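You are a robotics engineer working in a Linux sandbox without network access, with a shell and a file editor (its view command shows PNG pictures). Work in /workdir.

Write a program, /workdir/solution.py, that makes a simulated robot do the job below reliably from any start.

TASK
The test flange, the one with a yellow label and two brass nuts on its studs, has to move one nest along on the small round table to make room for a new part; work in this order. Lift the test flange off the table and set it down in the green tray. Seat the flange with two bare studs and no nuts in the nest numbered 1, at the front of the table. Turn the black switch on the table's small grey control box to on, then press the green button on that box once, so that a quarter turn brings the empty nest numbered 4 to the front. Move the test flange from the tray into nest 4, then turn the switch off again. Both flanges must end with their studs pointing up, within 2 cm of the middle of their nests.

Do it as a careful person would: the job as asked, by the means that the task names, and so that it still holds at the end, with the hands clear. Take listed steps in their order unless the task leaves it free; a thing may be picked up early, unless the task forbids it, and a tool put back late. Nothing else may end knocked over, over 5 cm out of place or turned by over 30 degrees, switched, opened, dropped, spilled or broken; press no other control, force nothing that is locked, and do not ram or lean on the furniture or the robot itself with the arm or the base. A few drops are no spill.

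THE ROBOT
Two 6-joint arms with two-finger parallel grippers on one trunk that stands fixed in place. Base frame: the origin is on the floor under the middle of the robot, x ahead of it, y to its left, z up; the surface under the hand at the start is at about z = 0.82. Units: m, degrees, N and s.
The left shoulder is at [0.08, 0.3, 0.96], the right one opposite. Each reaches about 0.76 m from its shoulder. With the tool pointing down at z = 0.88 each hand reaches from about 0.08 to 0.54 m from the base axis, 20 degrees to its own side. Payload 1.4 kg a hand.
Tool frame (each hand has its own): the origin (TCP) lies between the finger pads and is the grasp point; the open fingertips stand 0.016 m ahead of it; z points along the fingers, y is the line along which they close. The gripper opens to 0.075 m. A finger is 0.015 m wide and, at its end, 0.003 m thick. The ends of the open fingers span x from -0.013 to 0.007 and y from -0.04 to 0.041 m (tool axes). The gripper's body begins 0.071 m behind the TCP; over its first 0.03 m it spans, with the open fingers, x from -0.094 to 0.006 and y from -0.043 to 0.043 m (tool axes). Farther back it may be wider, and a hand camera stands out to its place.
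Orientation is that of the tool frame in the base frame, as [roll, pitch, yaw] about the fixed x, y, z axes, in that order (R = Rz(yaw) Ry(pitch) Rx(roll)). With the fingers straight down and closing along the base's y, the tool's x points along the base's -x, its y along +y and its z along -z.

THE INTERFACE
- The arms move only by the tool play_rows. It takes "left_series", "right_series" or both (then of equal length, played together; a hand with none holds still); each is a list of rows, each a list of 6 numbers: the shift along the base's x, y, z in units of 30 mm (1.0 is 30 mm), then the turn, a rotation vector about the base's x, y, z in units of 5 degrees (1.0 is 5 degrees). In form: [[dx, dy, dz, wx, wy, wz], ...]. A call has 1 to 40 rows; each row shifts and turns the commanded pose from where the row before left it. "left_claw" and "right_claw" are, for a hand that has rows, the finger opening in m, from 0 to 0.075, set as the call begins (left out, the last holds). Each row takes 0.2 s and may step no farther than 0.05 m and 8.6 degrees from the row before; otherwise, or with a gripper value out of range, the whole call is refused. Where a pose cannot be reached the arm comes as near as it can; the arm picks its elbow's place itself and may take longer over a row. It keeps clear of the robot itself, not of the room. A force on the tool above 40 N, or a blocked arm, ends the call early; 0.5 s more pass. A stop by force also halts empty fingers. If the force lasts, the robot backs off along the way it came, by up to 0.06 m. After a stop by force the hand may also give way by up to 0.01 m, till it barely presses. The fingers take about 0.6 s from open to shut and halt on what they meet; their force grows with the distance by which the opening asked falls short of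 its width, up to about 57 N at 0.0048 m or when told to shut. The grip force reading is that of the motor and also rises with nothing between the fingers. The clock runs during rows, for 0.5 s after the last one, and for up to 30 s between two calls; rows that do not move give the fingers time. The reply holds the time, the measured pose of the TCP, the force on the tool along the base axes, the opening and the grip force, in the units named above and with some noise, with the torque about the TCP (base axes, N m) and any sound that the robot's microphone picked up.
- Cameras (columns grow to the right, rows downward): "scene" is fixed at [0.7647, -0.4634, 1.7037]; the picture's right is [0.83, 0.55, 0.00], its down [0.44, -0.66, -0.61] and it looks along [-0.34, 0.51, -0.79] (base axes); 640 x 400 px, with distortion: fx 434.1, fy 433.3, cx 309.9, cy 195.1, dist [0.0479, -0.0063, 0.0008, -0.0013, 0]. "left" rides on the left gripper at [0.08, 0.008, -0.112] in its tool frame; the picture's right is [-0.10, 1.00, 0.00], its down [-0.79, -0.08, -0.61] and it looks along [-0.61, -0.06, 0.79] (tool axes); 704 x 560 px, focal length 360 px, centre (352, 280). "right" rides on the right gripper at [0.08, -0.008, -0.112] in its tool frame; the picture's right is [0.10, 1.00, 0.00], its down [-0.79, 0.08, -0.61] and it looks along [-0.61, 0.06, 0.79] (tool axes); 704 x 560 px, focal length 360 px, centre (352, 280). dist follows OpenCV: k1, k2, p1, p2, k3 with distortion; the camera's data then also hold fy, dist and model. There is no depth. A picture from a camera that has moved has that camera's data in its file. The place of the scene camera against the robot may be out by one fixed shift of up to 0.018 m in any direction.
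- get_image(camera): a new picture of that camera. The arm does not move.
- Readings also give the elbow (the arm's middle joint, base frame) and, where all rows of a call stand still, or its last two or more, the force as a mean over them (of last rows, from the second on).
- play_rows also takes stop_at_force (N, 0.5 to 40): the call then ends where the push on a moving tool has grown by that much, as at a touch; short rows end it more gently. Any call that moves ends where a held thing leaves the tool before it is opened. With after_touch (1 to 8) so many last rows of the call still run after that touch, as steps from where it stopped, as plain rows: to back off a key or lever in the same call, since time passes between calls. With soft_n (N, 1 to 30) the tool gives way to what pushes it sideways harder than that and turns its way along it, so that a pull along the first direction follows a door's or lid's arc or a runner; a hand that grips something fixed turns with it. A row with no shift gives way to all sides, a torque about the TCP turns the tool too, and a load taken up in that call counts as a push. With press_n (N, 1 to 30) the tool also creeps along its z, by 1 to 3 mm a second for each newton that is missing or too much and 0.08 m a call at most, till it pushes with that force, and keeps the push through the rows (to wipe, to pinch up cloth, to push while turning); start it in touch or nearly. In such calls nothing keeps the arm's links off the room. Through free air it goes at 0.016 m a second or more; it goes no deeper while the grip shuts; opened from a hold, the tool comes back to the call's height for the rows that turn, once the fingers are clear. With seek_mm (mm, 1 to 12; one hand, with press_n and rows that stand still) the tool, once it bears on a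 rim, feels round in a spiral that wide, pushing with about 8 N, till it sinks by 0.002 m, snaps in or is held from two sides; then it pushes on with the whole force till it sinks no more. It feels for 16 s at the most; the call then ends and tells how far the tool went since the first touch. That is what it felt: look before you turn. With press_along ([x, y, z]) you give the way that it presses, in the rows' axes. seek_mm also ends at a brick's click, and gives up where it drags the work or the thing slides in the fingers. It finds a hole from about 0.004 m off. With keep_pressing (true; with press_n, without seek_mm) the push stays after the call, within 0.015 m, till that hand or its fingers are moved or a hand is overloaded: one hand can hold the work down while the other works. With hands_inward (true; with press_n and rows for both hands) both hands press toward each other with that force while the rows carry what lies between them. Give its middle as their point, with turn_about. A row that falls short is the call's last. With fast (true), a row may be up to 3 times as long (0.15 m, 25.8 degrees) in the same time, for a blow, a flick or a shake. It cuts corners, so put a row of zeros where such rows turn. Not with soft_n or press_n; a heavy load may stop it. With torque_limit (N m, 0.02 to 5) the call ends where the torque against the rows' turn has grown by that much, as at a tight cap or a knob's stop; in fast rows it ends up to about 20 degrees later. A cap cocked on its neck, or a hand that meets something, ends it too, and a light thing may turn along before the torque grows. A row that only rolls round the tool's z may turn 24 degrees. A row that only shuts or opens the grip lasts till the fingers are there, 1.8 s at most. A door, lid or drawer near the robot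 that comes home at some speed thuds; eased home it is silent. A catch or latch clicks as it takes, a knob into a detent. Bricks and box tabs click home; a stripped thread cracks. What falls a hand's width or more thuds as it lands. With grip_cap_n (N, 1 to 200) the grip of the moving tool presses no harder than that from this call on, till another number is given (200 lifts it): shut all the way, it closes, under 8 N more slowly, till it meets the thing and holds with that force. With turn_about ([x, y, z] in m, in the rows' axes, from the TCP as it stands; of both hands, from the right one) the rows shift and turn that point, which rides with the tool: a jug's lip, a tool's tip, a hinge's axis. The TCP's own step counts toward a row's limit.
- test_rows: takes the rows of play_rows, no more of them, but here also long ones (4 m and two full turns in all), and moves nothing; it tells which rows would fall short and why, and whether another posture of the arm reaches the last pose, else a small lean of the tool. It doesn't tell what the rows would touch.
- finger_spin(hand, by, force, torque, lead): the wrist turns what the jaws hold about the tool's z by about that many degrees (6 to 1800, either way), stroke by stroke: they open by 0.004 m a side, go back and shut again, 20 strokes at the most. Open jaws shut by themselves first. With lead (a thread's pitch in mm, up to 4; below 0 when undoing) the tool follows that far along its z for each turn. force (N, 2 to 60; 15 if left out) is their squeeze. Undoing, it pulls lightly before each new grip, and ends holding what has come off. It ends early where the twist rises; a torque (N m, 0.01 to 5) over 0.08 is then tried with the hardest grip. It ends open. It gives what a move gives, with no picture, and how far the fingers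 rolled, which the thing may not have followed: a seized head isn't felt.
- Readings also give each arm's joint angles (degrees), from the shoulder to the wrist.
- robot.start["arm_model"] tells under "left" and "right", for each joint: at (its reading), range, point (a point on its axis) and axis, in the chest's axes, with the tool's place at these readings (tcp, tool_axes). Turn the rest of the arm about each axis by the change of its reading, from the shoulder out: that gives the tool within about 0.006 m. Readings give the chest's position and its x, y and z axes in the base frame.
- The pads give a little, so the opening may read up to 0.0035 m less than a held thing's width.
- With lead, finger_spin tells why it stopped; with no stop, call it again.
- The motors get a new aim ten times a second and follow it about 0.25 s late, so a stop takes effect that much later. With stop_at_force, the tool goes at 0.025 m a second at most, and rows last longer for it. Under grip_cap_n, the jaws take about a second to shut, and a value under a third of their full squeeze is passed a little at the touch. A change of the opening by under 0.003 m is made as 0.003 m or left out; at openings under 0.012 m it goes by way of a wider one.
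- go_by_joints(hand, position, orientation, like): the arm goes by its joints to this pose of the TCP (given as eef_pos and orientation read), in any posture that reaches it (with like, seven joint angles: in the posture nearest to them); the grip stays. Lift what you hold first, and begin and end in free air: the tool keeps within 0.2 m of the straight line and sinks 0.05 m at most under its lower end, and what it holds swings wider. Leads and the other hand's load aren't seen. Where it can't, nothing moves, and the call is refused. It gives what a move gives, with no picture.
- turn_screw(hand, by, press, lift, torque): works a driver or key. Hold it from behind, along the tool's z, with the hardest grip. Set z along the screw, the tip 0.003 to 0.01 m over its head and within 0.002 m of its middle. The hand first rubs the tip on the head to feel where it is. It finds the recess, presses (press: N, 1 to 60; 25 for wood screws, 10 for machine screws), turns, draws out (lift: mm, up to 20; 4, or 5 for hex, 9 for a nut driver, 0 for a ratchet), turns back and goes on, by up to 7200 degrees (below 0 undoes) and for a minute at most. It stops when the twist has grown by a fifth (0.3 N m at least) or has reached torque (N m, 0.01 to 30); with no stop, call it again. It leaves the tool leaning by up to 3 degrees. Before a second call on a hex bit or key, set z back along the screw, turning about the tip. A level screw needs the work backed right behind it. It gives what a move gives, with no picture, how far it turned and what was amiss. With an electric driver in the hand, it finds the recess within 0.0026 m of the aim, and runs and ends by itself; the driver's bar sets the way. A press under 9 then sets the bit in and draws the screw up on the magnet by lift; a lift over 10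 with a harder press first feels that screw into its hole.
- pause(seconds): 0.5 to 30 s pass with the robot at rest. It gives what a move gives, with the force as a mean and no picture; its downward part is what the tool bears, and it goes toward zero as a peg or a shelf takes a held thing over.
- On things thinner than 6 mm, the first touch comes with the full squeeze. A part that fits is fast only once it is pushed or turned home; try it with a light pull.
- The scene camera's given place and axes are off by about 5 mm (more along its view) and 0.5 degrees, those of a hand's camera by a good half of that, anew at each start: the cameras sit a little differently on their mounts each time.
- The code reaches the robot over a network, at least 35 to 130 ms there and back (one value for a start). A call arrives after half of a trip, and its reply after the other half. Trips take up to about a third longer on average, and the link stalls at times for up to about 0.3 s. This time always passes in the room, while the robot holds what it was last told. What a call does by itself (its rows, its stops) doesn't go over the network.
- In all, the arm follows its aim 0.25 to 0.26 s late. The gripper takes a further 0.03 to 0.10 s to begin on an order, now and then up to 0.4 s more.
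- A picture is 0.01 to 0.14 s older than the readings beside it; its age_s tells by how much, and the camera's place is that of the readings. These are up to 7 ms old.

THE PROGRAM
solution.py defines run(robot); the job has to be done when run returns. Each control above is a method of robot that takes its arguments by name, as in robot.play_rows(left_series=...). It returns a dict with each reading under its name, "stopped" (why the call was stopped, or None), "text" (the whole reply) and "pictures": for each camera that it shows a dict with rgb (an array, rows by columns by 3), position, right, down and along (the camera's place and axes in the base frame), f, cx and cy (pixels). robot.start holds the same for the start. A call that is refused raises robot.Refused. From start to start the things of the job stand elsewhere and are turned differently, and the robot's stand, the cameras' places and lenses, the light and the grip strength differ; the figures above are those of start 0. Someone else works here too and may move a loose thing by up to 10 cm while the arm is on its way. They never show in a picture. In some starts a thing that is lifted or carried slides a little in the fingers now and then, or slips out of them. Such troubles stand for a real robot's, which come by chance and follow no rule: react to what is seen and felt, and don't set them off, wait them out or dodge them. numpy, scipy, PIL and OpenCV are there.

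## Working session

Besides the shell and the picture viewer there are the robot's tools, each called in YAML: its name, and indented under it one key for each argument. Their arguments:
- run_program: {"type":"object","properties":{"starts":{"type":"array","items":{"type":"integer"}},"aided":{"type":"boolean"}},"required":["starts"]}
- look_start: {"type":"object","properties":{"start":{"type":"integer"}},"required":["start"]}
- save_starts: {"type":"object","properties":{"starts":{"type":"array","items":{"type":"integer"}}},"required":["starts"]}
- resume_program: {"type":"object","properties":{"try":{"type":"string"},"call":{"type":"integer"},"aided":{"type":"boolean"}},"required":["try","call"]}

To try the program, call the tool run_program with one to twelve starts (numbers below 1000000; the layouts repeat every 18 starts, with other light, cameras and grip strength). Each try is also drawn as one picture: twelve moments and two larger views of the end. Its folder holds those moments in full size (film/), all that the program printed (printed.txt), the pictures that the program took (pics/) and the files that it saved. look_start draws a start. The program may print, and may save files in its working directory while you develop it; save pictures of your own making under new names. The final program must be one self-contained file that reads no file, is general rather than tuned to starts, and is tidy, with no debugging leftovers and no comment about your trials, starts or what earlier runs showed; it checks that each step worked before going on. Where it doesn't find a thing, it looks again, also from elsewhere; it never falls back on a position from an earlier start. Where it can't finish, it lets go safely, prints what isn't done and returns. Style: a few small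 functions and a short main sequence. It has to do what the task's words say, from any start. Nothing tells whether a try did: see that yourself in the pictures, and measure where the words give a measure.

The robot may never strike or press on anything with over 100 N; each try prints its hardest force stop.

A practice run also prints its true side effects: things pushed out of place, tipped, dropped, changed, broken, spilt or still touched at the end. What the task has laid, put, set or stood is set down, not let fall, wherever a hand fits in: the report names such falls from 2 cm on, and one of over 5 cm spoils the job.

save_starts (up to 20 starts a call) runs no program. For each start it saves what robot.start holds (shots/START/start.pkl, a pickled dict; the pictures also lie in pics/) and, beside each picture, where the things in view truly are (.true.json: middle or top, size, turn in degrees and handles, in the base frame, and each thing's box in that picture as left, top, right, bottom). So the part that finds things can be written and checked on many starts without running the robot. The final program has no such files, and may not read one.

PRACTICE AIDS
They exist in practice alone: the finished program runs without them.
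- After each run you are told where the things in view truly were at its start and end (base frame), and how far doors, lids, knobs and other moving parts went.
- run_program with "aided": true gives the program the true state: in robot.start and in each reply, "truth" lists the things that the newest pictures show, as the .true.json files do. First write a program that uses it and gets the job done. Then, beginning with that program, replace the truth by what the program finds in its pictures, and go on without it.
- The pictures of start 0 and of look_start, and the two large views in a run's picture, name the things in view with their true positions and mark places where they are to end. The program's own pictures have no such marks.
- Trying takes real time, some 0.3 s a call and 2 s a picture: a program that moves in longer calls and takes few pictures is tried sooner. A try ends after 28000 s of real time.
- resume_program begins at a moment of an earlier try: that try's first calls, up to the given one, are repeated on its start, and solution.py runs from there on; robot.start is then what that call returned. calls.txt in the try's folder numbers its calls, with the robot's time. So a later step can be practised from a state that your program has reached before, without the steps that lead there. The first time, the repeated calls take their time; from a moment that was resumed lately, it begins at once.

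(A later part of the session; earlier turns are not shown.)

run_program:
  starts: [74,75,76,77,78,79,80,81,82,83,84,85]

```text
start 74: the program ran to its end; ended at 226 s after 137 calls; force stops 0; side effects: none; picture: runs/017_start74/film.png
truly, at the start (base frame, m): studded test flange middle [0.663, -0.012, 0.905], turned -90.0 degrees; green tray top [0.426, 0.214, 0.823], turned -141.0 degrees; bare studded flange middle [0.462, -0.095, 0.837], turned -90.0 degrees; round table nest one top [0.637, 0.025, 0.888], turned -90.0 degrees; round table power switch middle [0.581, -0.198, 0.872], turned to 0.0 degrees (shut 0.0, open 90.0); round table index button middle [0.581, -0.259, 0.865], slid to -0.0 (shut 0.0, open 0.004); round table nest four top [0.765, 0.153, 0.888], turned 180.0 degrees; green tray middle [0.426, 0.214, 0.84], turned -141.0 degrees; brass nut middle [0.663, -0.058, 0.898], turned -90.0 degrees; brass nut middle [0.663, 0.034, 0.898], turned -90.0 degrees; stud middle [0.691, -0.528, 0.827], turned -25.0 degrees; rusty flange middle [0.808, 0.328, 0.827], turned -93.0 degrees; steel flange middle [0.765, -0.1, 0.891], turned 0.0 degrees; stud middle [0.718, -0.579, 0.827], turned 65.0 degrees; steel flange middle [0.807, 0.45, 0.827], turned -86.0 degrees
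truly, at the end (base frame, m): studded test flange middle [0.639, 0.026, 0.905], turned -91.0 degrees; green tray top [0.426, 0.214, 0.823], turned -141.0 degrees; bare studded flange middle [0.765, -0.105, 0.905], turned 2.0 degrees; round table nest one top [0.764, -0.103, 0.888], turned 0.0 degrees; round table power switch middle [0.581, -0.198, 0.872], turned to -0.0 degrees (shut 0.0, open 90.0); round table index button middle [0.581, -0.259, 0.865], slid to -0.0 (shut 0.0, open 0.004); round table nest four top [0.637, 0.026, 0.888], turned -90.0 degrees; green tray middle [0.426, 0.214, 0.84], turned -141.0 degrees; stud middle [0.649, -0.389, 0.841], turned 88.0 degrees; stud middle [0.661, -0.375, 0.84], turned -87.0 degrees; steel cup middle [0.66, -0.38, 0.845], turned -90.0 degrees; brass nut middle [0.64, 0.072, 0.898], turned -91.0 degrees; brass nut middle [0.638, -0.02, 0.898], turned -91.0 degrees; stud middle [0.691, -0.528, 0.827], turned -25.0 degrees
truly, parts that move: round table power switch turns from 0 (shut) to 90 (open) degrees: 0 at the start, 0 to 89.8 on the way, -0 at the end; round table index button slides from 0 (shut) to 4 (open) mm: -0 at the start, -0 to 4 on the way, -0 at the end; small round table turns from 0 (shut) to 360 (open) degrees: -0 at the start, -0 to 89.7 on the way, 89.7 at the end; scale power button slides from 0 (shut) to 4 (open) mm: -0 at the start, -0 to -0 on the way, -0 at the end; scale tare button slides from 0 (shut) to 4 (open) mm: -0 at the start, -0 to -0 on the way, -0 at the end; scale pan slides from 0 (shut) to 8 (open) mm: -0 at the start, -0 to -0 on the way, -0 at the end

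start 75: the program ran to its end; ended at 203 s after 123 calls; force stops 0; side effects: none; picture: runs/017_start75/film.png
truly, at the start (base frame, m): studded test flange middle [0.663, -0.012, 0.905], turned -90.0 degrees; green tray top [0.452, 0.187, 0.823], turned 137.0 degrees; bare studded flange middle [0.44, -0.068, 0.837], turned -90.0 degrees; round table nest one top [0.637, 0.025, 0.888], turned -90.0 degrees; round table power switch middle [0.581, -0.198, 0.872], turned to 0.0 degrees (shut 0.0, open 90.0); round table index button middle [0.581, -0.259, 0.865], slid to -0.0 (shut 0.0, open 0.004); round table nest four top [0.765, 0.153, 0.888], turned 180.0 degrees; green tray middle [0.452, 0.187, 0.84], turned 137.0 degrees; brass nut middle [0.663, -0.058, 0.898], turned -90.0 degrees; stud middle [0.691, -0.528, 0.827], turned -25.0 degrees; brass nut middle [0.663, 0.034, 0.898], turned -90.0 degrees; rusty flange middle [0.808, 0.328, 0.827], turned -93.0 degrees; steel flange middle [0.765, -0.1, 0.891], turned 0.0 degrees; stud middle [0.718, -0.579, 0.827], turned 65.0 degrees; steel flange middle [0.807, 0.45, 0.827], turned -86.0 degrees
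truly, at the end (base frame, m): studded test flange middle [0.635, 0.023, 0.905], turned -92.0 degrees; green tray top [0.452, 0.187, 0.823], turned 137.0 degrees; bare studded flange middle [0.767, -0.105, 0.905], turned 2.0 degrees; round table nest one top [0.764, -0.103, 0.888], turned 0.0 degrees; round table power switch middle [0.581, -0.198, 0.872], turned to 0.4 degrees (shut 0.0, open 90.0); round table index button middle [0.581, -0.259, 0.865], slid to -0.0 (shut 0.0, open 0.004); round table nest four top [0.637, 0.026, 0.888], turned -90.0 degrees; green tray middle [0.452, 0.187, 0.84], turned 137.0 degrees; stud middle [0.649, -0.389, 0.841], turned 88.0 degrees; steel cup middle [0.66, -0.38, 0.845], turned -90.0 degrees; brass nut middle [0.637, 0.069, 0.898], turned -92.0 degrees; stud middle [0.705, -0.466, 0.827], turned 120.0 degrees; brass nut middle [0.633, -0.023, 0.898], turned -92.0 degrees; stud middle [0.691, -0.528, 0.827], turned -25.0 degrees
truly, parts that move: round table power switch turns from 0 (shut) to 90 (open) degrees: 0 at the start, 0 to 89.8 on the way, 0.4 at the end; round table index button slides from 0 (shut) to 4 (open) mm: -0 at the start, -0 to 4 on the way, -0 at the end; small round table turns from 0 (shut) to 360 (open) degrees: -0 at the start, -0 to 89.7 on the way, 89.7 at the end; scale power button slides from 0 (shut) to 4 (open) mm: -0 at the start, -0 to -0 on the way, -0 at the end; scale pan slides from 0 (shut) to 8 (open) mm: -0 at the start, -0 to -0 on the way, -0 at the end; scale tare button slides from 0 (shut) to 4 (open) mm: -0 at the start, -0 to -0 on the way, -0 at the end

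start 76: the program ran to its end; ended at 219 s after 132 calls; force stops 0; side effects: none; picture: runs/017_start76/film.png
truly, at the start (base frame, m): studded test flange middle [0.611, -0.009, 0.905], turned -90.0 degrees; green tray top [0.443, 0.335, 0.823], turned 9.0 degrees; bare studded flange middle [0.421, -0.114, 0.837], turned -90.0 degrees; round table nest one top [0.637, 0.025, 0.888], turned -90.0 degrees; round table power switch middle [0.581, -0.198, 0.872], turned to 0.0 degrees (shut 0.0, open 90.0); round table index button middle [0.581, -0.259, 0.865], slid to -0.0 (shut 0.0, open 0.004); round table nest four top [0.765, 0.153, 0.888], turned 180.0 degrees; green tray middle [0.443, 0.335, 0.84], turned 9.0 degrees; stud middle [0.661, -0.375, 0.84], turned -87.0 degrees; stud middle [0.649, -0.389, 0.841], turned 88.0 degrees; steel cup middle [0.66, -0.38, 0.845], turned -90.0 degrees; brass nut middle [0.611, -0.055, 0.898], turned -90.0 degrees; brass nut middle [0.611, 0.037, 0.898], turned -90.0 degrees; stud middle [0.705, -0.466, 0.827], turned 120.0 degrees; stud middle [0.691, -0.528, 0.827], turned -25.0 degrees; scale power button middle [0.786, -0.372, 0.861], slid to -0.0 (shut 0.0, open 0.004)
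truly, at the end (base frame, m): studded test flange middle [0.635, 0.024, 0.905], turned -91.0 degrees; green tray top [0.443, 0.335, 0.823], turned 9.0 degrees; bare studded flange middle [0.768, -0.103, 0.905], turned 1.0 degrees; round table nest one top [0.764, -0.103, 0.888], turned 0.0 degrees; round table power switch middle [0.581, -0.198, 0.872], turned to -0.0 degrees (shut 0.0, open 90.0); round table index button middle [0.581, -0.259, 0.865], slid to -0.0 (shut 0.0, open 0.004); round table nest four top [0.637, 0.026, 0.888], turned -90.0 degrees; green tray middle [0.443, 0.335, 0.84], turned 9.0 degrees; stud middle [0.649, -0.389, 0.841], turned 88.0 degrees; stud middle [0.661, -0.375, 0.84], turned -87.0 degrees; steel cup middle [0.66, -0.38, 0.845], turned -90.0 degrees; brass nut middle [0.636, 0.07, 0.898], turned -91.0 degrees; stud middle [0.705, -0.466, 0.827], turned 120.0 degrees; brass nut middle [0.635, -0.022, 0.898], turned -91.0 degrees
truly, parts that move: round table power switch turns from 0 (shut) to 90 (open) degrees: 0 at the start, 0 to 89.4 on the way, -0 at the end; round table index button slides from 0 (shut) to 4 (open) mm: -0 at the start, -0 to 4 on the way, -0 at the end; scale power button slides from 0 (shut) to 4 (open) mm: -0 at the start, -0 to -0 on the way, -0 at the end; small round table turns from 0 (shut) to 360 (open) degrees: -0 at the start, -0 to 89.7 on the way, 89.7 at the end; scale tare button slides from 0 (shut) to 4 (open) mm: -0 at the start, -0 to -0 on the way, -0 at the end

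start 77: the program ran to its end; ended at 215 s after 129 calls; force stops 0; side effects: none; picture: runs/017_start77/film.png
truly, at the start (base frame, m): studded test flange middle [0.684, 0.023, 0.905], turned -90.0 degrees; green tray top [0.451, 0.16, 0.823], turned -94.0 degrees; bare studded flange middle [0.493, -0.066, 0.837], turned -90.0 degrees; round table nest one top [0.687, 0.025, 0.888], turned -90.0 degrees; round table power switch middle [0.631, -0.198, 0.872], turned to 0.0 degrees (shut 0.0, open 90.0); round table index button middle [0.631, -0.259, 0.865], slid to -0.0 (shut 0.0, open 0.004); round table nest four top [0.815, 0.153, 0.888], turned -180.0 degrees; green tray middle [0.451, 0.16, 0.84], turned -94.0 degrees; brass nut middle [0.684, 0.069, 0.898], turned -90.0 degrees; brass nut middle [0.685, -0.023, 0.898], turned -90.0 degrees; stud middle [0.741, -0.528, 0.827], turned -25.0 degrees; stud middle [0.79, -0.518, 0.827], turned -170.0 degrees
truly, at the end (base frame, m): studded test flange middle [0.69, 0.025, 0.905], turned -92.0 degrees; green tray top [0.451, 0.16, 0.823], turned -94.0 degrees; bare studded flange middle [0.813, -0.101, 0.905], turned 1.0 degrees; round table nest one top [0.814, -0.103, 0.888], turned 0.0 degrees; round table power switch middle [0.631, -0.198, 0.872], turned to 0.3 degrees (shut 0.0, open 90.0); round table index button middle [0.631, -0.259, 0.865], slid to -0.0 (shut 0.0, open 0.004); round table nest four top [0.687, 0.026, 0.888], turned -90.0 degrees; green tray middle [0.451, 0.16, 0.84], turned -94.0 degrees; steel cup middle [0.71, -0.38, 0.845], turned -90.0 degrees
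truly, parts that move: round table power switch turns from 0 (shut) to 90 (open) degrees: 0 at the start, 0 to 90 on the way, 0.3 at the end; round table index button slides from 0 (shut) to 4 (open) mm: -0 at the start, -0 to 4 on the way, -0 at the end; small round table turns from 0 (shut) to 360 (open) degrees: 0 at the start, 0 to 89.7 on the way, 89.7 at the end; scale power button slides from 0 (shut) to 4 (open) mm: -0 at the start, -0 to -0 on the way, -0 at the end; scale tare button slides from 0 (shut) to 4 (open) mm: -0 at the start, -0 to -0 on the way, -0 at the end; scale pan slides from 0 (shut) to 8 (open) mm: -0 at the start, -0 to -0 on the way, -0 at the end

start 78: the program ran to its end; ended at 213 s after 127 calls; force stops 0; side effects: none; picture: runs/017_start78/film.png
truly, at the start (base frame, m): studded test flange middle [0.637, 0.028, 0.905], turned -90.0 degrees; green tray top [0.468, 0.335, 0.823], turned -72.0 degrees; bare studded flange middle [0.427, -0.115, 0.837], turned -90.0 degrees; round table nest one top [0.637, 0.025, 0.888], turned -90.0 degrees; round table power switch middle [0.581, -0.198, 0.872], turned to 0.0 degrees (shut 0.0, open 90.0); round table index button middle [0.581, -0.259, 0.865], slid to -0.0 (shut 0.0, open 0.004); round table nest four top [0.765, 0.153, 0.888], turned 180.0 degrees; green tray middle [0.468, 0.335, 0.84], turned -72.0 degrees; stud middle [0.638, -0.38, 0.831], turned 175.0 degrees; stud middle [0.653, -0.38, 0.831], turned -5.0 degrees; stud middle [0.661, -0.375, 0.84], turned -87.0 degrees; stud middle [0.649, -0.389, 0.841], turned 88.0 degrees; steel cup middle [0.66, -0.38, 0.845], turned -90.0 degrees; stud middle [0.667, -0.38, 0.831], turned 175.0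 degrees; stud middle [0.682, -0.38, 0.831], turned -5.0 degrees; brass nut middle [0.637, 0.074, 0.898], turned -90.0 degrees
truly, at the end (base frame, m): studded test flange middle [0.633, 0.027, 0.905], turned -92.0 degrees; green tray top [0.468, 0.335, 0.823], turned -72.0 degrees; bare studded flange middle [0.766, -0.104, 0.905], turned 3.0 degrees; round table nest one top [0.764, -0.103, 0.888], turned 0.0 degrees; round table power switch middle [0.581, -0.198, 0.872], turned to 0.5 degrees (shut 0.0, open 90.0); round table index button middle [0.581, -0.259, 0.865], slid to -0.0 (shut 0.0, open 0.004); round table nest four top [0.637, 0.026, 0.888], turned -90.0 degrees; green tray middle [0.468, 0.335, 0.84], turned -72.0 degrees; stud middle [0.638, -0.38, 0.831], turned 175.0 degrees; stud middle [0.649, -0.389, 0.841], turned 88.0 degrees; stud middle [0.661, -0.375, 0.84], turned -87.0 degrees; stud middle [0.653, -0.38, 0.831], turned -5.0 degrees; steel cup middle [0.66, -0.38, 0.845], turned -90.0 degrees; stud middle [0.667, -0.38, 0.831], turned 175.0 degrees; stud middle [0.682, -0.38, 0.831], turned -5.0 degrees; brass nut middle [0.634, 0.073, 0.898], turned -92.0 degrees
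truly, parts that move: round table power switch turns from 0 (shut) to 90 (open) degrees: 0 at the start, 0 to 90 on the way, 0.5 at the end; round table index button slides from 0 (shut) to 4 (open) mm: -0 at the start, -0 to 4 on the way, -0 at the end; small round table turns from 0 (shut) to 360 (open) degrees: -0 at the start, -0 to 89.7 on the way, 89.7 at the end; scale power button slides from 0 (shut) to 4 (open) mm: -0 at the start, -0 to -0 on the way, -0 at the end

start 79: the program ran to its end; ended at 205 s after 125 calls; force stops 0; side effects: none; picture: runs/017_start79/film.png
truly, at the start (base frame, m): studded test flange middle [0.586, 0.03, 0.905], turned -90.0 degrees; green tray top [0.32, 0.159, 0.823], turned 110.0 degrees; bare studded flange middle [0.419, -0.074, 0.837], turned -90.0 degrees; round table nest one top [0.587, 0.025, 0.888], turned -90.0 degrees; round table power switch middle [0.531, -0.198, 0.872], turned to 0.0 degrees (shut 0.0, open 90.0); round table index button middle [0.531, -0.259, 0.865], slid to -0.0 (shut 0.0, open 0.004); round table nest four top [0.715, 0.153, 0.888], turned 180.0 degrees; green tray middle [0.32, 0.159, 0.84], turned 110.0 degrees; steel cup middle [0.61, -0.38, 0.845], turned -90.0 degrees; brass nut middle [0.586, 0.076, 0.898], turned -90.0 degrees; brass nut middle [0.586, -0.016, 0.898], turned -90.0 degrees; stud middle [0.641, -0.528, 0.827], turned -25.0 degrees; rusty flange middle [0.758, 0.328, 0.827], turned -93.0 degrees; stud middle [0.69, -0.518, 0.827], turned -170.0 degrees; steel flange middle [0.715, -0.1, 0.891], turned 0.0 degrees; steel flange middle [0.757, 0.45, 0.827], turned -86.0 degrees
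truly, at the end (base frame, m): studded test flange middle [0.586, 0.025, 0.905], turned -92.0 degrees; green tray top [0.321, 0.159, 0.823], turned 110.0 degrees; bare studded flange middle [0.717, -0.106, 0.905], turned 2.0 degrees; round table nest one top [0.714, -0.103, 0.888], turned 0.0 degrees; round table power switch middle [0.531, -0.198, 0.872], turned to 0.1 degrees (shut 0.0, open 90.0); round table index button middle [0.531, -0.259, 0.865], slid to -0.0 (shut 0.0, open 0.004); round table nest four top [0.587, 0.026, 0.888], turned -90.0 degrees; green tray middle [0.321, 0.159, 0.84], turned 110.0 degrees; stud middle [0.599, -0.389, 0.841], turned 88.0 degrees; stud middle [0.611, -0.375, 0.84], turned -87.0 degrees; steel cup middle [0.61, -0.38, 0.845], turned -90.0 degrees; brass nut middle [0.587, 0.071, 0.898], turned -86.0 degrees; stud middle [0.655, -0.466, 0.827], turned 120.0 degrees; stud middle [0.641, -0.528, 0.827], turned -25.0 degrees; brass nut middle [0.585, -0.021, 0.898], turned -92.0 degrees; scale power button middle [0.736, -0.372, 0.861], slid to -0.0 (shut 0.0, open 0.004)
truly, parts that move: round table power switch turns from 0 (shut) to 90 (open) degrees: 0 at the start, 0 to 90 on the way, 0.1 at the end; round table index button slides from 0 (shut) to 4 (open) mm: -0 at the start, -0 to 4 on the way, -0 at the end; small round table turns from 0 (shut) to 360 (open) degrees: -0 at the start, -0 to 89.7 on the way, 89.7 at the end; scale tare button slides from 0 (shut) to 4 (open) mm: -0 at the start, -0 to -0 on the way, -0 at the end; scale power button slides from 0 (shut) to 4 (open) mm: -0 at the start, -0 to -0 on the way, -0 at the end; scale pan slides from 0 (shut) to 8 (open) mm: -0 at the start, -0 to -0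 on the way, -0 at the end

start 80: the program ran to its end; ended at 228 s after 141 calls; force stops 0; side effects: none; picture: runs/017_start80/film.png
truly, at the start (base frame, m): studded test flange middle [0.615, -0.012, 0.905], turned -90.0 degrees; green tray top [0.419, 0.26, 0.823], turned 8.0 degrees; bare studded flange middle [0.365, -0.09, 0.837], turned -90.0 degrees; round table nest one top [0.587, 0.025, 0.888], turned -90.0 degrees; round table power switch middle [0.531, -0.198, 0.872], turned to 0.0 degrees (shut 0.0, open 90.0); round table index button middle [0.531, -0.259, 0.865], slid to -0.0 (shut 0.0, open 0.004); round table nest four top [0.715, 0.153, 0.888], turned 180.0 degrees; green tray middle [0.419, 0.26, 0.84], turned 8.0 degrees; steel cup middle [0.61, -0.38, 0.845], turned -90.0 degrees; brass nut middle [0.615, -0.058, 0.898], turned -90.0 degrees; stud middle [0.641, -0.528, 0.827], turned -25.0 degrees; brass nut middle [0.615, 0.034, 0.898], turned -90.0 degrees; stud middle [0.69, -0.518, 0.827], turned -170.0 degrees; rusty flange middle [0.758, 0.328, 0.827], turned -93.0 degrees; steel flange middle [0.715, -0.1, 0.891], turned 0.0 degrees; stud middle [0.668, -0.579, 0.827], turned 65.0 degrees
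truly, at the end (base frame, m): studded test flange middle [0.585, 0.026, 0.905], turned -91.0 degrees; green tray top [0.419, 0.26, 0.823], turned 8.0 degrees; bare studded flange middle [0.716, -0.105, 0.905], turned 4.0 degrees; round table nest one top [0.714, -0.103, 0.888], turned 0.0 degrees; round table power switch middle [0.531, -0.198, 0.872], turned to 0.4 degrees (shut 0.0, open 90.0); round table index button middle [0.531, -0.259, 0.865], slid to -0.0 (shut 0.0, open 0.004); round table nest four top [0.587, 0.026, 0.888], turned -90.0 degrees; green tray middle [0.419, 0.26, 0.84], turned 8.0 degrees; stud middle [0.599, -0.389, 0.841], turned 88.0 degrees; stud middle [0.611, -0.375, 0.84], turned -87.0 degrees; steel cup middle [0.61, -0.38, 0.845], turned -90.0 degrees; brass nut middle [0.585, 0.072, 0.898], turned -87.0 degrees; stud middle [0.655, -0.466, 0.827], turned 120.0 degrees; brass nut middle [0.584, -0.02, 0.898], turned -91.0 degrees; stud middle [0.641, -0.528, 0.827], turned -25.0 degrees; scale power button middle [0.736, -0.372, 0.861], slid to -0.0 (shut 0.0, open 0.004)
truly, parts that move: round table power switch turns from 0 (shut) to 90 (open) degrees: 0 at the start, 0 to 89.7 on the way, 0.4 at the end; round table index button slides from 0 (shut) to 4 (open) mm: -0 at the start, -0 to 4 on the way, -0 at the end; small round table turns from 0 (shut) to 360 (open) degrees: -0 at the start, -0 to 89.7 on the way, 89.7 at the end; scale power button slides from 0 (shut) to 4 (open) mm: -0 at the start, -0 to -0 on the way, -0 at the end; scale tare button slides from 0 (shut) to 4 (open) mm: -0 at the start, -0 to -0 on the way, -0 at the end; scale pan slides from 0 (shut) to 8 (open) mm: -0 at the start, -0 to -0 on the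 way, -0 at the end
NOTE #22 t=41 move<lift<pick_up stopped in row 6 (left hand): the held thing left the tool; the comman

start 81: the program ran to its end; ended at 217 s after 125 calls; force stops 0; side effects: none; picture: runs/017_start81/film.png
truly, at the start (base frame, m): studded test flange middle [0.688, 0.024, 0.905], turned -90.0 degrees; green tray top [0.405, 0.199, 0.823], turned 140.0 degrees; bare studded flange middle [0.517, -0.118, 0.837], turned -90.0 degrees; round table nest one top [0.687, 0.025, 0.888], turned -90.0 degrees; round table power switch middle [0.631, -0.198, 0.872], turned to 0.0 degrees (shut 0.0, open 90.0); round table index button middle [0.631, -0.259, 0.865], slid to -0.0 (shut 0.0, open 0.004); round table nest four top [0.815, 0.153, 0.888], turned 180.0 degrees; green tray middle [0.405, 0.199, 0.84], turned 140.0 degrees; brass nut middle [0.688, 0.07, 0.898], turned -90.0 degrees; brass nut middle [0.688, -0.022, 0.898], turned -90.0 degrees; stud middle [0.741, -0.528, 0.827], turned -25.0 degrees; stud middle [0.79, -0.518, 0.827], turned -170.0 degrees
truly, at the end (base frame, m): studded test flange middle [0.685, 0.025, 0.905], turned -91.0 degrees; green tray top [0.405, 0.199, 0.823], turned 140.0 degrees; bare studded flange middle [0.815, -0.101, 0.905], turned 1.0 degrees; round table nest one top [0.814, -0.103, 0.888], turned 0.0 degrees; round table power switch middle [0.631, -0.198, 0.872], turned to 0.1 degrees (shut 0.0, open 90.0); round table index button middle [0.631, -0.259, 0.865], slid to -0.0 (shut 0.0, open 0.004); round table nest four top [0.687, 0.026, 0.888], turned -90.0 degrees; green tray middle [0.405, 0.199, 0.84], turned 140.0 degrees; steel cup middle [0.71, -0.38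, 0.845], turned -90.0 degrees
truly, parts that move: round table power switch turns from 0 (shut) to 90 (open) degrees: 0 at the start, 0 to 90 on the way, 0.1 at the end; round table index button slides from 0 (shut) to 4 (open) mm: -0 at the start, -0 to 4 on the way, -0 at the end; small round table turns from 0 (shut) to 360 (open) degrees: -0 at the start, -0 to 89.7 on the way, 89.7 at the end; scale power button slides from 0 (shut) to 4 (open) mm: -0 at the start, -0 to -0 on the way, -0 at the end; scale pan slides from 0 (shut) to 8 (open) mm: -0 at the start, -0 to -0 on the way, -0 at the end; scale tare button slides from 0 (shut) to 4 (open) mm: -0 at the start, -0 to -0 on the way, -0 at the end

start 82: the program ran to its end; ended at 204 s after 124 calls; force stops 0; side effects: none; picture: runs/017_start82/film.png
truly, at the start (base frame, m): studded test flange middle [0.637, 0.019, 0.905], turned -90.0 degrees; green tray top [0.403, 0.136, 0.823], turned 125.0 degrees; bare studded flange middle [0.445, -0.115, 0.837], turned -90.0 degrees; round table nest one top [0.637, 0.025, 0.888], turned -90.0 degrees; round table power switch middle [0.581, -0.198, 0.872], turned to 0.0 degrees (shut 0.0, open 90.0); round table index button middle [0.581, -0.259, 0.865], slid to -0.0 (shut 0.0, open 0.004); round table nest four top [0.765, 0.153, 0.888], turned -180.0 degrees; green tray middle [0.403, 0.136, 0.84], turned 125.0 degrees; steel cup middle [0.66, -0.38, 0.845], turned -90.0 degrees; brass nut middle [0.637, 0.065, 0.898], turned -90.0 degrees; brass nut middle [0.637, -0.027, 0.898], turned -90.0 degrees; stud middle [0.691, -0.528, 0.827], turned -25.0 degrees; stud middle [0.74, -0.518, 0.827], turned -170.0 degrees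; rusty flange middle [0.808, 0.328, 0.827], turned -93.0 degrees; steel flange middle [0.765, -0.1, 0.891], turned 0.0 degrees; stud middle [0.718, -0.579, 0.827], turned 65.0 degrees
truly, at the end (base frame, m): studded test flange middle [0.635, 0.024, 0.905], turned -92.0 degrees; green tray top [0.403, 0.136, 0.823], turned 124.0 degrees; bare studded flange middle [0.768, -0.105, 0.905], turned 5.0 degrees; round table nest one top [0.764, -0.103, 0.888], turned 0.0 degrees; round table power switch middle [0.581, -0.198, 0.872], turned to -0.0 degrees (shut 0.0, open 90.0); round table index button middle [0.581, -0.259, 0.865], slid to -0.0 (shut 0.0, open 0.004); round table nest four top [0.637, 0.026, 0.888], turned -90.0 degrees; green tray middle [0.403, 0.136, 0.84], turned 124.0 degrees; stud middle [0.649, -0.389, 0.841], turned 88.0 degrees; steel cup middle [0.66, -0.38, 0.845], turned -90.0 degrees; brass nut middle [0.636, 0.07, 0.898], turned -91.0 degrees; brass nut middle [0.634, -0.022, 0.898], turned -92.0 degrees; stud middle [0.691, -0.528, 0.827], turned -25.0 degrees
truly, parts that move: round table power switch turns from 0 (shut) to 90 (open) degrees: 0 at the start, 0 to 89.8 on the way, -0 at the end; round table index button slides from 0 (shut) to 4 (open) mm: -0 at the start, -0 to 4 on the way, -0 at the end; small round table turns from 0 (shut) to 360 (open) degrees: 0 at the start, 0 to 89.7 on the way, 89.7 at the end; scale power button slides from 0 (shut) to 4 (open) mm: -0 at the start, -0 to -0 on the way, -0 at the end; scale tare button slides from 0 (shut) to 4 (open) mm: -0 at the start, -0 to -0 on the way, -0 at the end; scale pan slides from 0 (shut) to 8 (open) mm: -0 at the start, -0 to -0 on the way, -0 at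 the end

start 83: the program ran to its end; ended at 219 s after 127 calls; force stops 0; side effects: none; picture: runs/017_start83/film.png
truly, at the start (base frame, m): studded test flange middle [0.662, -0.059, 0.905], turned -90.0 degrees; green tray top [0.408, 0.196, 0.823], turned -54.0 degrees; bare studded flange middle [0.509, -0.115, 0.837], turned -90.0 degrees; round table nest one top [0.687, -0.025, 0.888], turned -90.0 degrees; round table power switch middle [0.631, -0.248, 0.872], turned to 0.0 degrees (shut 0.0, open 90.0); round table index button middle [0.631, -0.309, 0.865], slid to -0.0 (shut 0.0, open 0.004); round table nest four top [0.815, 0.103, 0.888], turned 180.0 degrees; green tray middle [0.408, 0.196, 0.84], turned -54.0 degrees; brass nut middle [0.662, -0.105, 0.898], turned -90.0 degrees; brass nut middle [0.662, -0.013, 0.898], turned -90.0 degrees; steel flange middle [0.815, -0.15, 0.891], turned 0.0 degrees; stud middle [0.741, -0.578, 0.827], turned -25.0 degrees
truly, at the end (base frame, m): studded test flange middle [0.688, -0.025, 0.905], turned -92.0 degrees; green tray top [0.408, 0.196, 0.823], turned -54.0 degrees; bare studded flange middle [0.817, -0.152, 0.905], turned -1.0 degrees; round table nest one top [0.814, -0.153, 0.888], turned 0.0 degrees; round table power switch middle [0.631, -0.248, 0.872], turned to -0.0 degrees (shut 0.0, open 90.0); round table index button middle [0.631, -0.309, 0.865], slid to -0.0 (shut 0.0, open 0.004); round table nest four top [0.687, -0.024, 0.888], turned -90.0 degrees; green tray middle [0.408, 0.196, 0.84], turned -54.0 degrees; steel cup middle [0.71, -0.43, 0.845], turned -90.0 degrees
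truly, parts that move: round table power switch turns from 0 (shut) to 90 (open) degrees: 0 at the start, 0 to 89.4 on the way, -0 at the end; round table index button slides from 0 (shut) to 4 (open) mm: -0 at the start, -0 to 4 on the way, -0 at the end; small round table turns from 0 (shut) to 360 (open) degrees: -0 at the start, -0 to 89.7 on the way, 89.7 at the end; scale power button slides from 0 (shut) to 4 (open) mm: -0 at the start, -0 to -0 on the way, -0 at the end; scale tare button slides from 0 (shut) to 4 (open) mm: -0 at the start, -0 to -0 on the way, -0 at the end; scale pan slides from 0 (shut) to 8 (open) mm: -0 at the start, -0 to -0 on the way, -0 at the end

start 84: the program ran to its end; ended at 210 s after 127 calls; force stops 0; side effects: none; picture: runs/017_start84/film.png
truly, at the start (base frame, m): studded test flange middle [0.685, 0.022, 0.905], turned -90.0 degrees; green tray top [0.426, 0.162, 0.823], turned -50.0 degrees; bare studded flange middle [0.468, -0.076, 0.837], turned -90.0 degrees; round table nest one top [0.687, 0.025, 0.888], turned -90.0 degrees; round table power switch middle [0.631, -0.198, 0.872], turned to 0.0 degrees (shut 0.0, open 90.0); round table index button middle [0.631, -0.259, 0.865], slid to -0.0 (shut 0.0, open 0.004); round table nest four top [0.815, 0.153, 0.888], turned -180.0 degrees; green tray middle [0.426, 0.162, 0.84], turned -50.0 degrees; brass nut middle [0.686, 0.068, 0.898], turned -90.0 degrees; brass nut middle [0.685, -0.024, 0.898], turned -90.0 degrees; stud middle [0.741, -0.528, 0.827], turned -25.0 degrees
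truly, at the end (base frame, m): studded test flange middle [0.689, 0.023, 0.905], turned -91.0 degrees; green tray top [0.426, 0.162, 0.823], turned -50.0 degrees; bare studded flange middle [0.816, -0.103, 0.905], turned 1.0 degrees; round table nest one top [0.814, -0.103, 0.888], turned 0.0 degrees; round table power switch middle [0.631, -0.198, 0.872], turned to -0.0 degrees (shut 0.0, open 90.0); round table index button middle [0.631, -0.259, 0.865], slid to -0.0 (shut 0.0, open 0.004); round table nest four top [0.687, 0.026, 0.888], turned -90.0 degrees; green tray middle [0.426, 0.162, 0.84], turned -50.0 degrees; steel cup middle [0.71, -0.38, 0.845], turned -90.0 degrees
truly, parts that move: round table power switch turns from 0 (shut) to 90 (open) degrees: 0 at the start, 0 to 90 on the way, -0 at the end; round table index button slides from 0 (shut) to 4 (open) mm: -0 at the start, -0 to 4 on the way, -0 at the end; small round table turns from 0 (shut) to 360 (open) degrees: 0 at the start, 0 to 89.7 on the way, 89.7 at the end; scale power button slides from 0 (shut) to 4 (open) mm: -0 at the start, -0 to -0 on the way, -0 at the end; scale tare button slides from 0 (shut) to 4 (open) mm: -0 at the start, -0 to -0 on the way, -0 at the end; scale pan slides from 0 (shut) to 8 (open) mm: -0 at the start, -0 to -0 on the way, -0 at the end

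start 85: the program ran to its end; ended at 219 s after 120 calls; force stops 0; side effects: none; picture: runs/017_start85/film.png
truly, at the start (base frame, m): studded test flange middle [0.687, 0.032, 0.905], turned -90.0 degrees; green tray top [0.431, 0.334, 0.823], turned -64.0 degrees; bare studded flange middle [0.494, -0.105, 0.837], turned -90.0 degrees; round table nest one top [0.687, 0.025, 0.888], turned -90.0 degrees; round table power switch middle [0.631, -0.198, 0.872], turned to 0.0 degrees (shut 0.0, open 90.0); round table index button middle [0.631, -0.259, 0.865], slid to -0.0 (shut 0.0, open 0.004); round table nest four top [0.815, 0.153, 0.888], turned 180.0 degrees; green tray middle [0.431, 0.334, 0.84], turned -64.0 degrees; stud middle [0.688, -0.38, 0.831], turned 175.0 degrees; stud middle [0.703, -0.38, 0.831], turned -5.0 degrees; stud middle [0.699, -0.389, 0.841], turned 88.0 degrees; stud middle [0.711, -0.375, 0.84], turned -87.0 degrees; steel cup middle [0.71, -0.38, 0.845], turned -90.0 degrees; stud middle [0.717, -0.38, 0.831], turned 175.0 degrees; brass nut middle [0.687, 0.078, 0.898], turned -90.0 degrees; stud middle [0.755, -0.466, 0.827], turned 120.0 degrees
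truly, at the end (base frame, m): studded test flange middle [0.686, 0.025, 0.905], turned -91.0 degrees; green tray top [0.431, 0.334, 0.823], turned -64.0 degrees; bare studded flange middle [0.813, -0.101, 0.905], turned 2.0 degrees; round table nest one top [0.814, -0.103, 0.888], turned 0.0 degrees; round table power switch middle [0.631, -0.198, 0.872], turned to 0.0 degrees (shut 0.0, open 90.0); round table index button middle [0.631, -0.259, 0.865], slid to -0.0 (shut 0.0, open 0.004); round table nest four top [0.687, 0.026, 0.888], turned -90.0 degrees; green tray middle [0.431, 0.334, 0.84], turned -64.0 degrees; stud middle [0.688, -0.38, 0.831], turned 175.0 degrees; stud middle [0.699, -0.389, 0.841], turned 88.0 degrees; stud middle [0.711, -0.375, 0.84], turned -87.0 degrees; stud middle [0.703, -0.38, 0.831], turned -5.0 degrees; steel cup middle [0.71, -0.38, 0.845], turned -90.0 degrees; stud middle [0.717, -0.38, 0.831], turned 175.0 degrees
truly, parts that move: round table power switch turns from 0 (shut) to 90 (open) degrees: 0 at the start, 0 to 90 on the way, 0 at the end; round table index button slides from 0 (shut) to 4 (open) mm: -0 at the start, -0 to 4 on the way, -0 at the end; small round table turns from 0 (shut) to 360 (open) degrees: -0 at the start, -0 to 89.7 on the way, 89.7 at the end; scale power button slides from 0 (shut) to 4 (open) mm: -0 at the start, -0 to -0 on the way, -0 at the end
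```

```bash
cd /workdir/runs; for d in 017_*; do echo "$d presses=$(grep -c '^#[0-9]* [lr] t=[0-9]* press_button<' $d/log.txt) lifts=$(grep -c 'move<lift<' $d/log.txt) turns=$(grep -c 'switch angle' $d/log.txt) looks_again=$(grep -c 'picture.*views<find' $d/log.txt) early=$(grep -c EARLY $d/log.txt) $(grep -h '^Stopped\|Traceback' $d/log.txt)"; done; grep -v "errors\|span=" 017_start80/log.txt | cut -c1-170 | sed -n 8,45p
```

```text
017_start74 presses=1 lifts=3 turns=4 looks_again=0 early=0 
017_start75 presses=1 lifts=3 turns=4 looks_again=0 early=0 
017_start76 presses=1 lifts=3 turns=4 looks_again=1 early=0 
017_start77 presses=1 lifts=3 turns=4 looks_again=0 early=0 
017_start78 presses=1 lifts=3 turns=4 looks_again=1 early=0 
017_start79 presses=1 lifts=3 turns=4 looks_again=0 early=0 
017_start80 presses=1 lifts=5 turns=4 looks_again=1 early=1 
017_start81 presses=1 lifts=3 turns=4 looks_again=0 early=0 
017_start82 presses=1 lifts=3 turns=4 looks_again=0 early=0 
017_start83 presses=1 lifts=3 turns=4 looks_again=0 early=0 
017_start84 presses=1 lifts=3 turns=4 looks_again=0 early=0 
017_start85 presses=1 lifts=3 turns=4 looks_again=0 early=0 
#10 r t=24 move<travel<park to=[ 330 -330 1020] h=-0 l=25 err=[2.8 0.3 0.9] [-0.3 -0.4 -0.2] op=75.0   
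#11 l t=27 move<travel<pick_up to=[590  39 985] h=-23 l=41 err=[-0.6  1.3  4.9] [-0.1 -0.6 -0.3] op=40.0   
#13 picture left look_for<pick_up<transfer
#14 l t=30 move<travel<pick_up to=[606  33 960] h=-23 l=42 err=[-2.3  3.   2.7] [ 0.4  0.  -0. ] op=40.0   
#15 l t=31 move<descend<pick_up to=[611  30 926] h=-23 l=42 err=[ 0.8  0.9 11.3] [-0.1 -0.9 -0. ] op=40.0   
#16 l t=32 settle<descend<pick_up to=[611  30 920] h=-23 l=42 err=[ 0.   1.4 -1.7] [0.2 0.4 0.1] op=40.0   
#17 l t=34 fingers<shut_on<take_stud to=[611  30 920] h=-23 l=42 err=[-0.3  0.2 -2.3] [ 0.1  0.5 -0. ] op=15.7   
#18 l t=36 fingers<take_stud<pick_up to=[611  30 920] h=-23 l=42 err=[ 0.   1.2 -1.9] [0.1 0.4 0.1] op=39.5   
#19 l t=36 settle<take_stud<pick_up to=[611  30 923] h=-23 l=42 err=[-0.5 -0.  -5.2] [0.2 0.4 0.1] op=39.5   
#20 l t=37 settle<take_stud<pick_up to=[611  30 923] h=-23 l=42 err=[ 0.3 -0.2  0.5] [-0.   0.2 -0. ] op=39.5   
#21 l t=39 fingers<shut_on<take_stud to=[611  30 923] h=-23 l=42 err=[ 0.1 -0.1  0.5] [0.  0.2 0.1] op=8.3   
NOTE #22 t=41 move<lift<pick_up stopped in row 6 (left hand): the held thing left the tool; the comman
#23 go_by_joints recover<move<lift None
#23 l t=42 move<lift<pick_up to=[605  34 990] h=-23 l=44 err=[  2.4  -0.7 -10.1] [0.3 0.6 0.1] op=0.0 EARLY  
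#24 l t=44 fingers<let_go<transfer to=[605  34 990] h=-23 l=44 err=[ 1.6 -0.8 -7.9] [ 0.2  0.4 -0. ] op=40.0   
#25 l t=45 move<let_go<transfer to=[ 565   54 1060] h=-23 l=44 err=[  2.8   0.  -12.2] [0.5 1.  0. ] op=40.0   
#27 picture left look_for<transfer<<module>
#28 l t=48 move<travel<pick_up to=[585  45 988] h=-22 l=41 err=[-0.3  1.4  8.5] [-0.9 -0.3  0. ] op=40.0   
#30 picture left look_for<pick_up<transfer
#31 l t=52 move<travel<pick_up to=[603  38 963] h=-22 l=40 err=[0.1 0.1 5. ] [-0.2 -0.3  0.1] op=40.0   
#32 l t=53 move<descend<pick_up to=[605  37 929] h=-22 l=40 err=[ 0.  -0.1 -4.8] [0.3 0.8 0.1] op=40.0   
#33 l t=54 fingers<shut_on<take_stud to=[605  37 923] h=-22 l=40 err=[-0.1 -0.   1.3] [0.3 0.8 0.1] op=8.5   
#34 l t=56 move<lift<pick_up to=[600  39 968] h=-22 l=40 err=[-0.5  0.8  0.3] [-0.1  0.2  0.2] op=8.5   
#35 l t=60 move<travel<carry to=[391 289 950] h=16 l=35 err=[ 0.   0.9 -1.4] [ 0.5  0.7 -0.4] op=8.5   
#37 picture left set_in_tray<transfer<<module>
#38 l t=63 move<travel<carry to=[388 295 912] h=16 l=35 err=[-0.2  0.6  3.1] [0.2 0.2 0. ] op=8.5   
#39 l t=64 move<set_in_tray<transfer to=[388 295 869] h=16 l=35 err=[0.3 0.8 3. ] [0.1 0.2 0.1] op=8.5   
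#40 l t=65 move<ease_down<set_in_tray to=[388 295 857] h=16 l=35 err=[0.2 0.5 2.2] [ 0.1  0.1 -0. ] op=8.5   
#41 l t=66 move<ease_down<set_in_tray to=[388 295 845] h=16 l=35 err=[3.9 0.9 9.9] [ 0.2 -1.2 -0.2] op=8.5   
#42 l t=67 move<ease_down<set_in_tray to=[388 295 855] h=16 l=35 err=[3.2 1.  0.5] [ 0.2 -0.9 -0.2] op=8.5   
#43 l t=68 fingers<let_go<transfer to=[388 295 855] h=16 l=35 err=[ 1.1  0.9 -0.5] [ 0.3 -0.2 -0.3] op=39.5   
#44 l t=70 move<let_go<transfer to=[388 295 925] h=16 l=35 err=[-2.5  2.  -4.1] [ 0.3  0.9 -0.2] op=39.5   
#46 picture left look_for<transfer<<module>
#47 l t=74 move<travel<park to=[ 330  330 1020] h=-0 l=25 err=[-1.   0.7 -5.1] [-0.1  0.5  0. ] op=75.0   
#48 r t=77 move<travel<pick_up to=[ 346 -150  913] h=27 l=38 err=[ 3.5 -0.7  4.7] [ 0.4 -0.7 -0.1] op=40.0   
#50 picture right look_for<pick_up<transfer
#51 r t=80 move<travel<pick_up to=[ 362 -138  891] h=28 l=37 err=[-1.2 -2.2 -1. ] [-0.4 -0.1 -0.2] op=40.0   
#52 r t=81 move<descend<pick_up to=[ 362 -138  857] h=28 l=37 err=[3.5 0.9 4.1] [ 0.1 -1.  -0.2] op=40.0   
```

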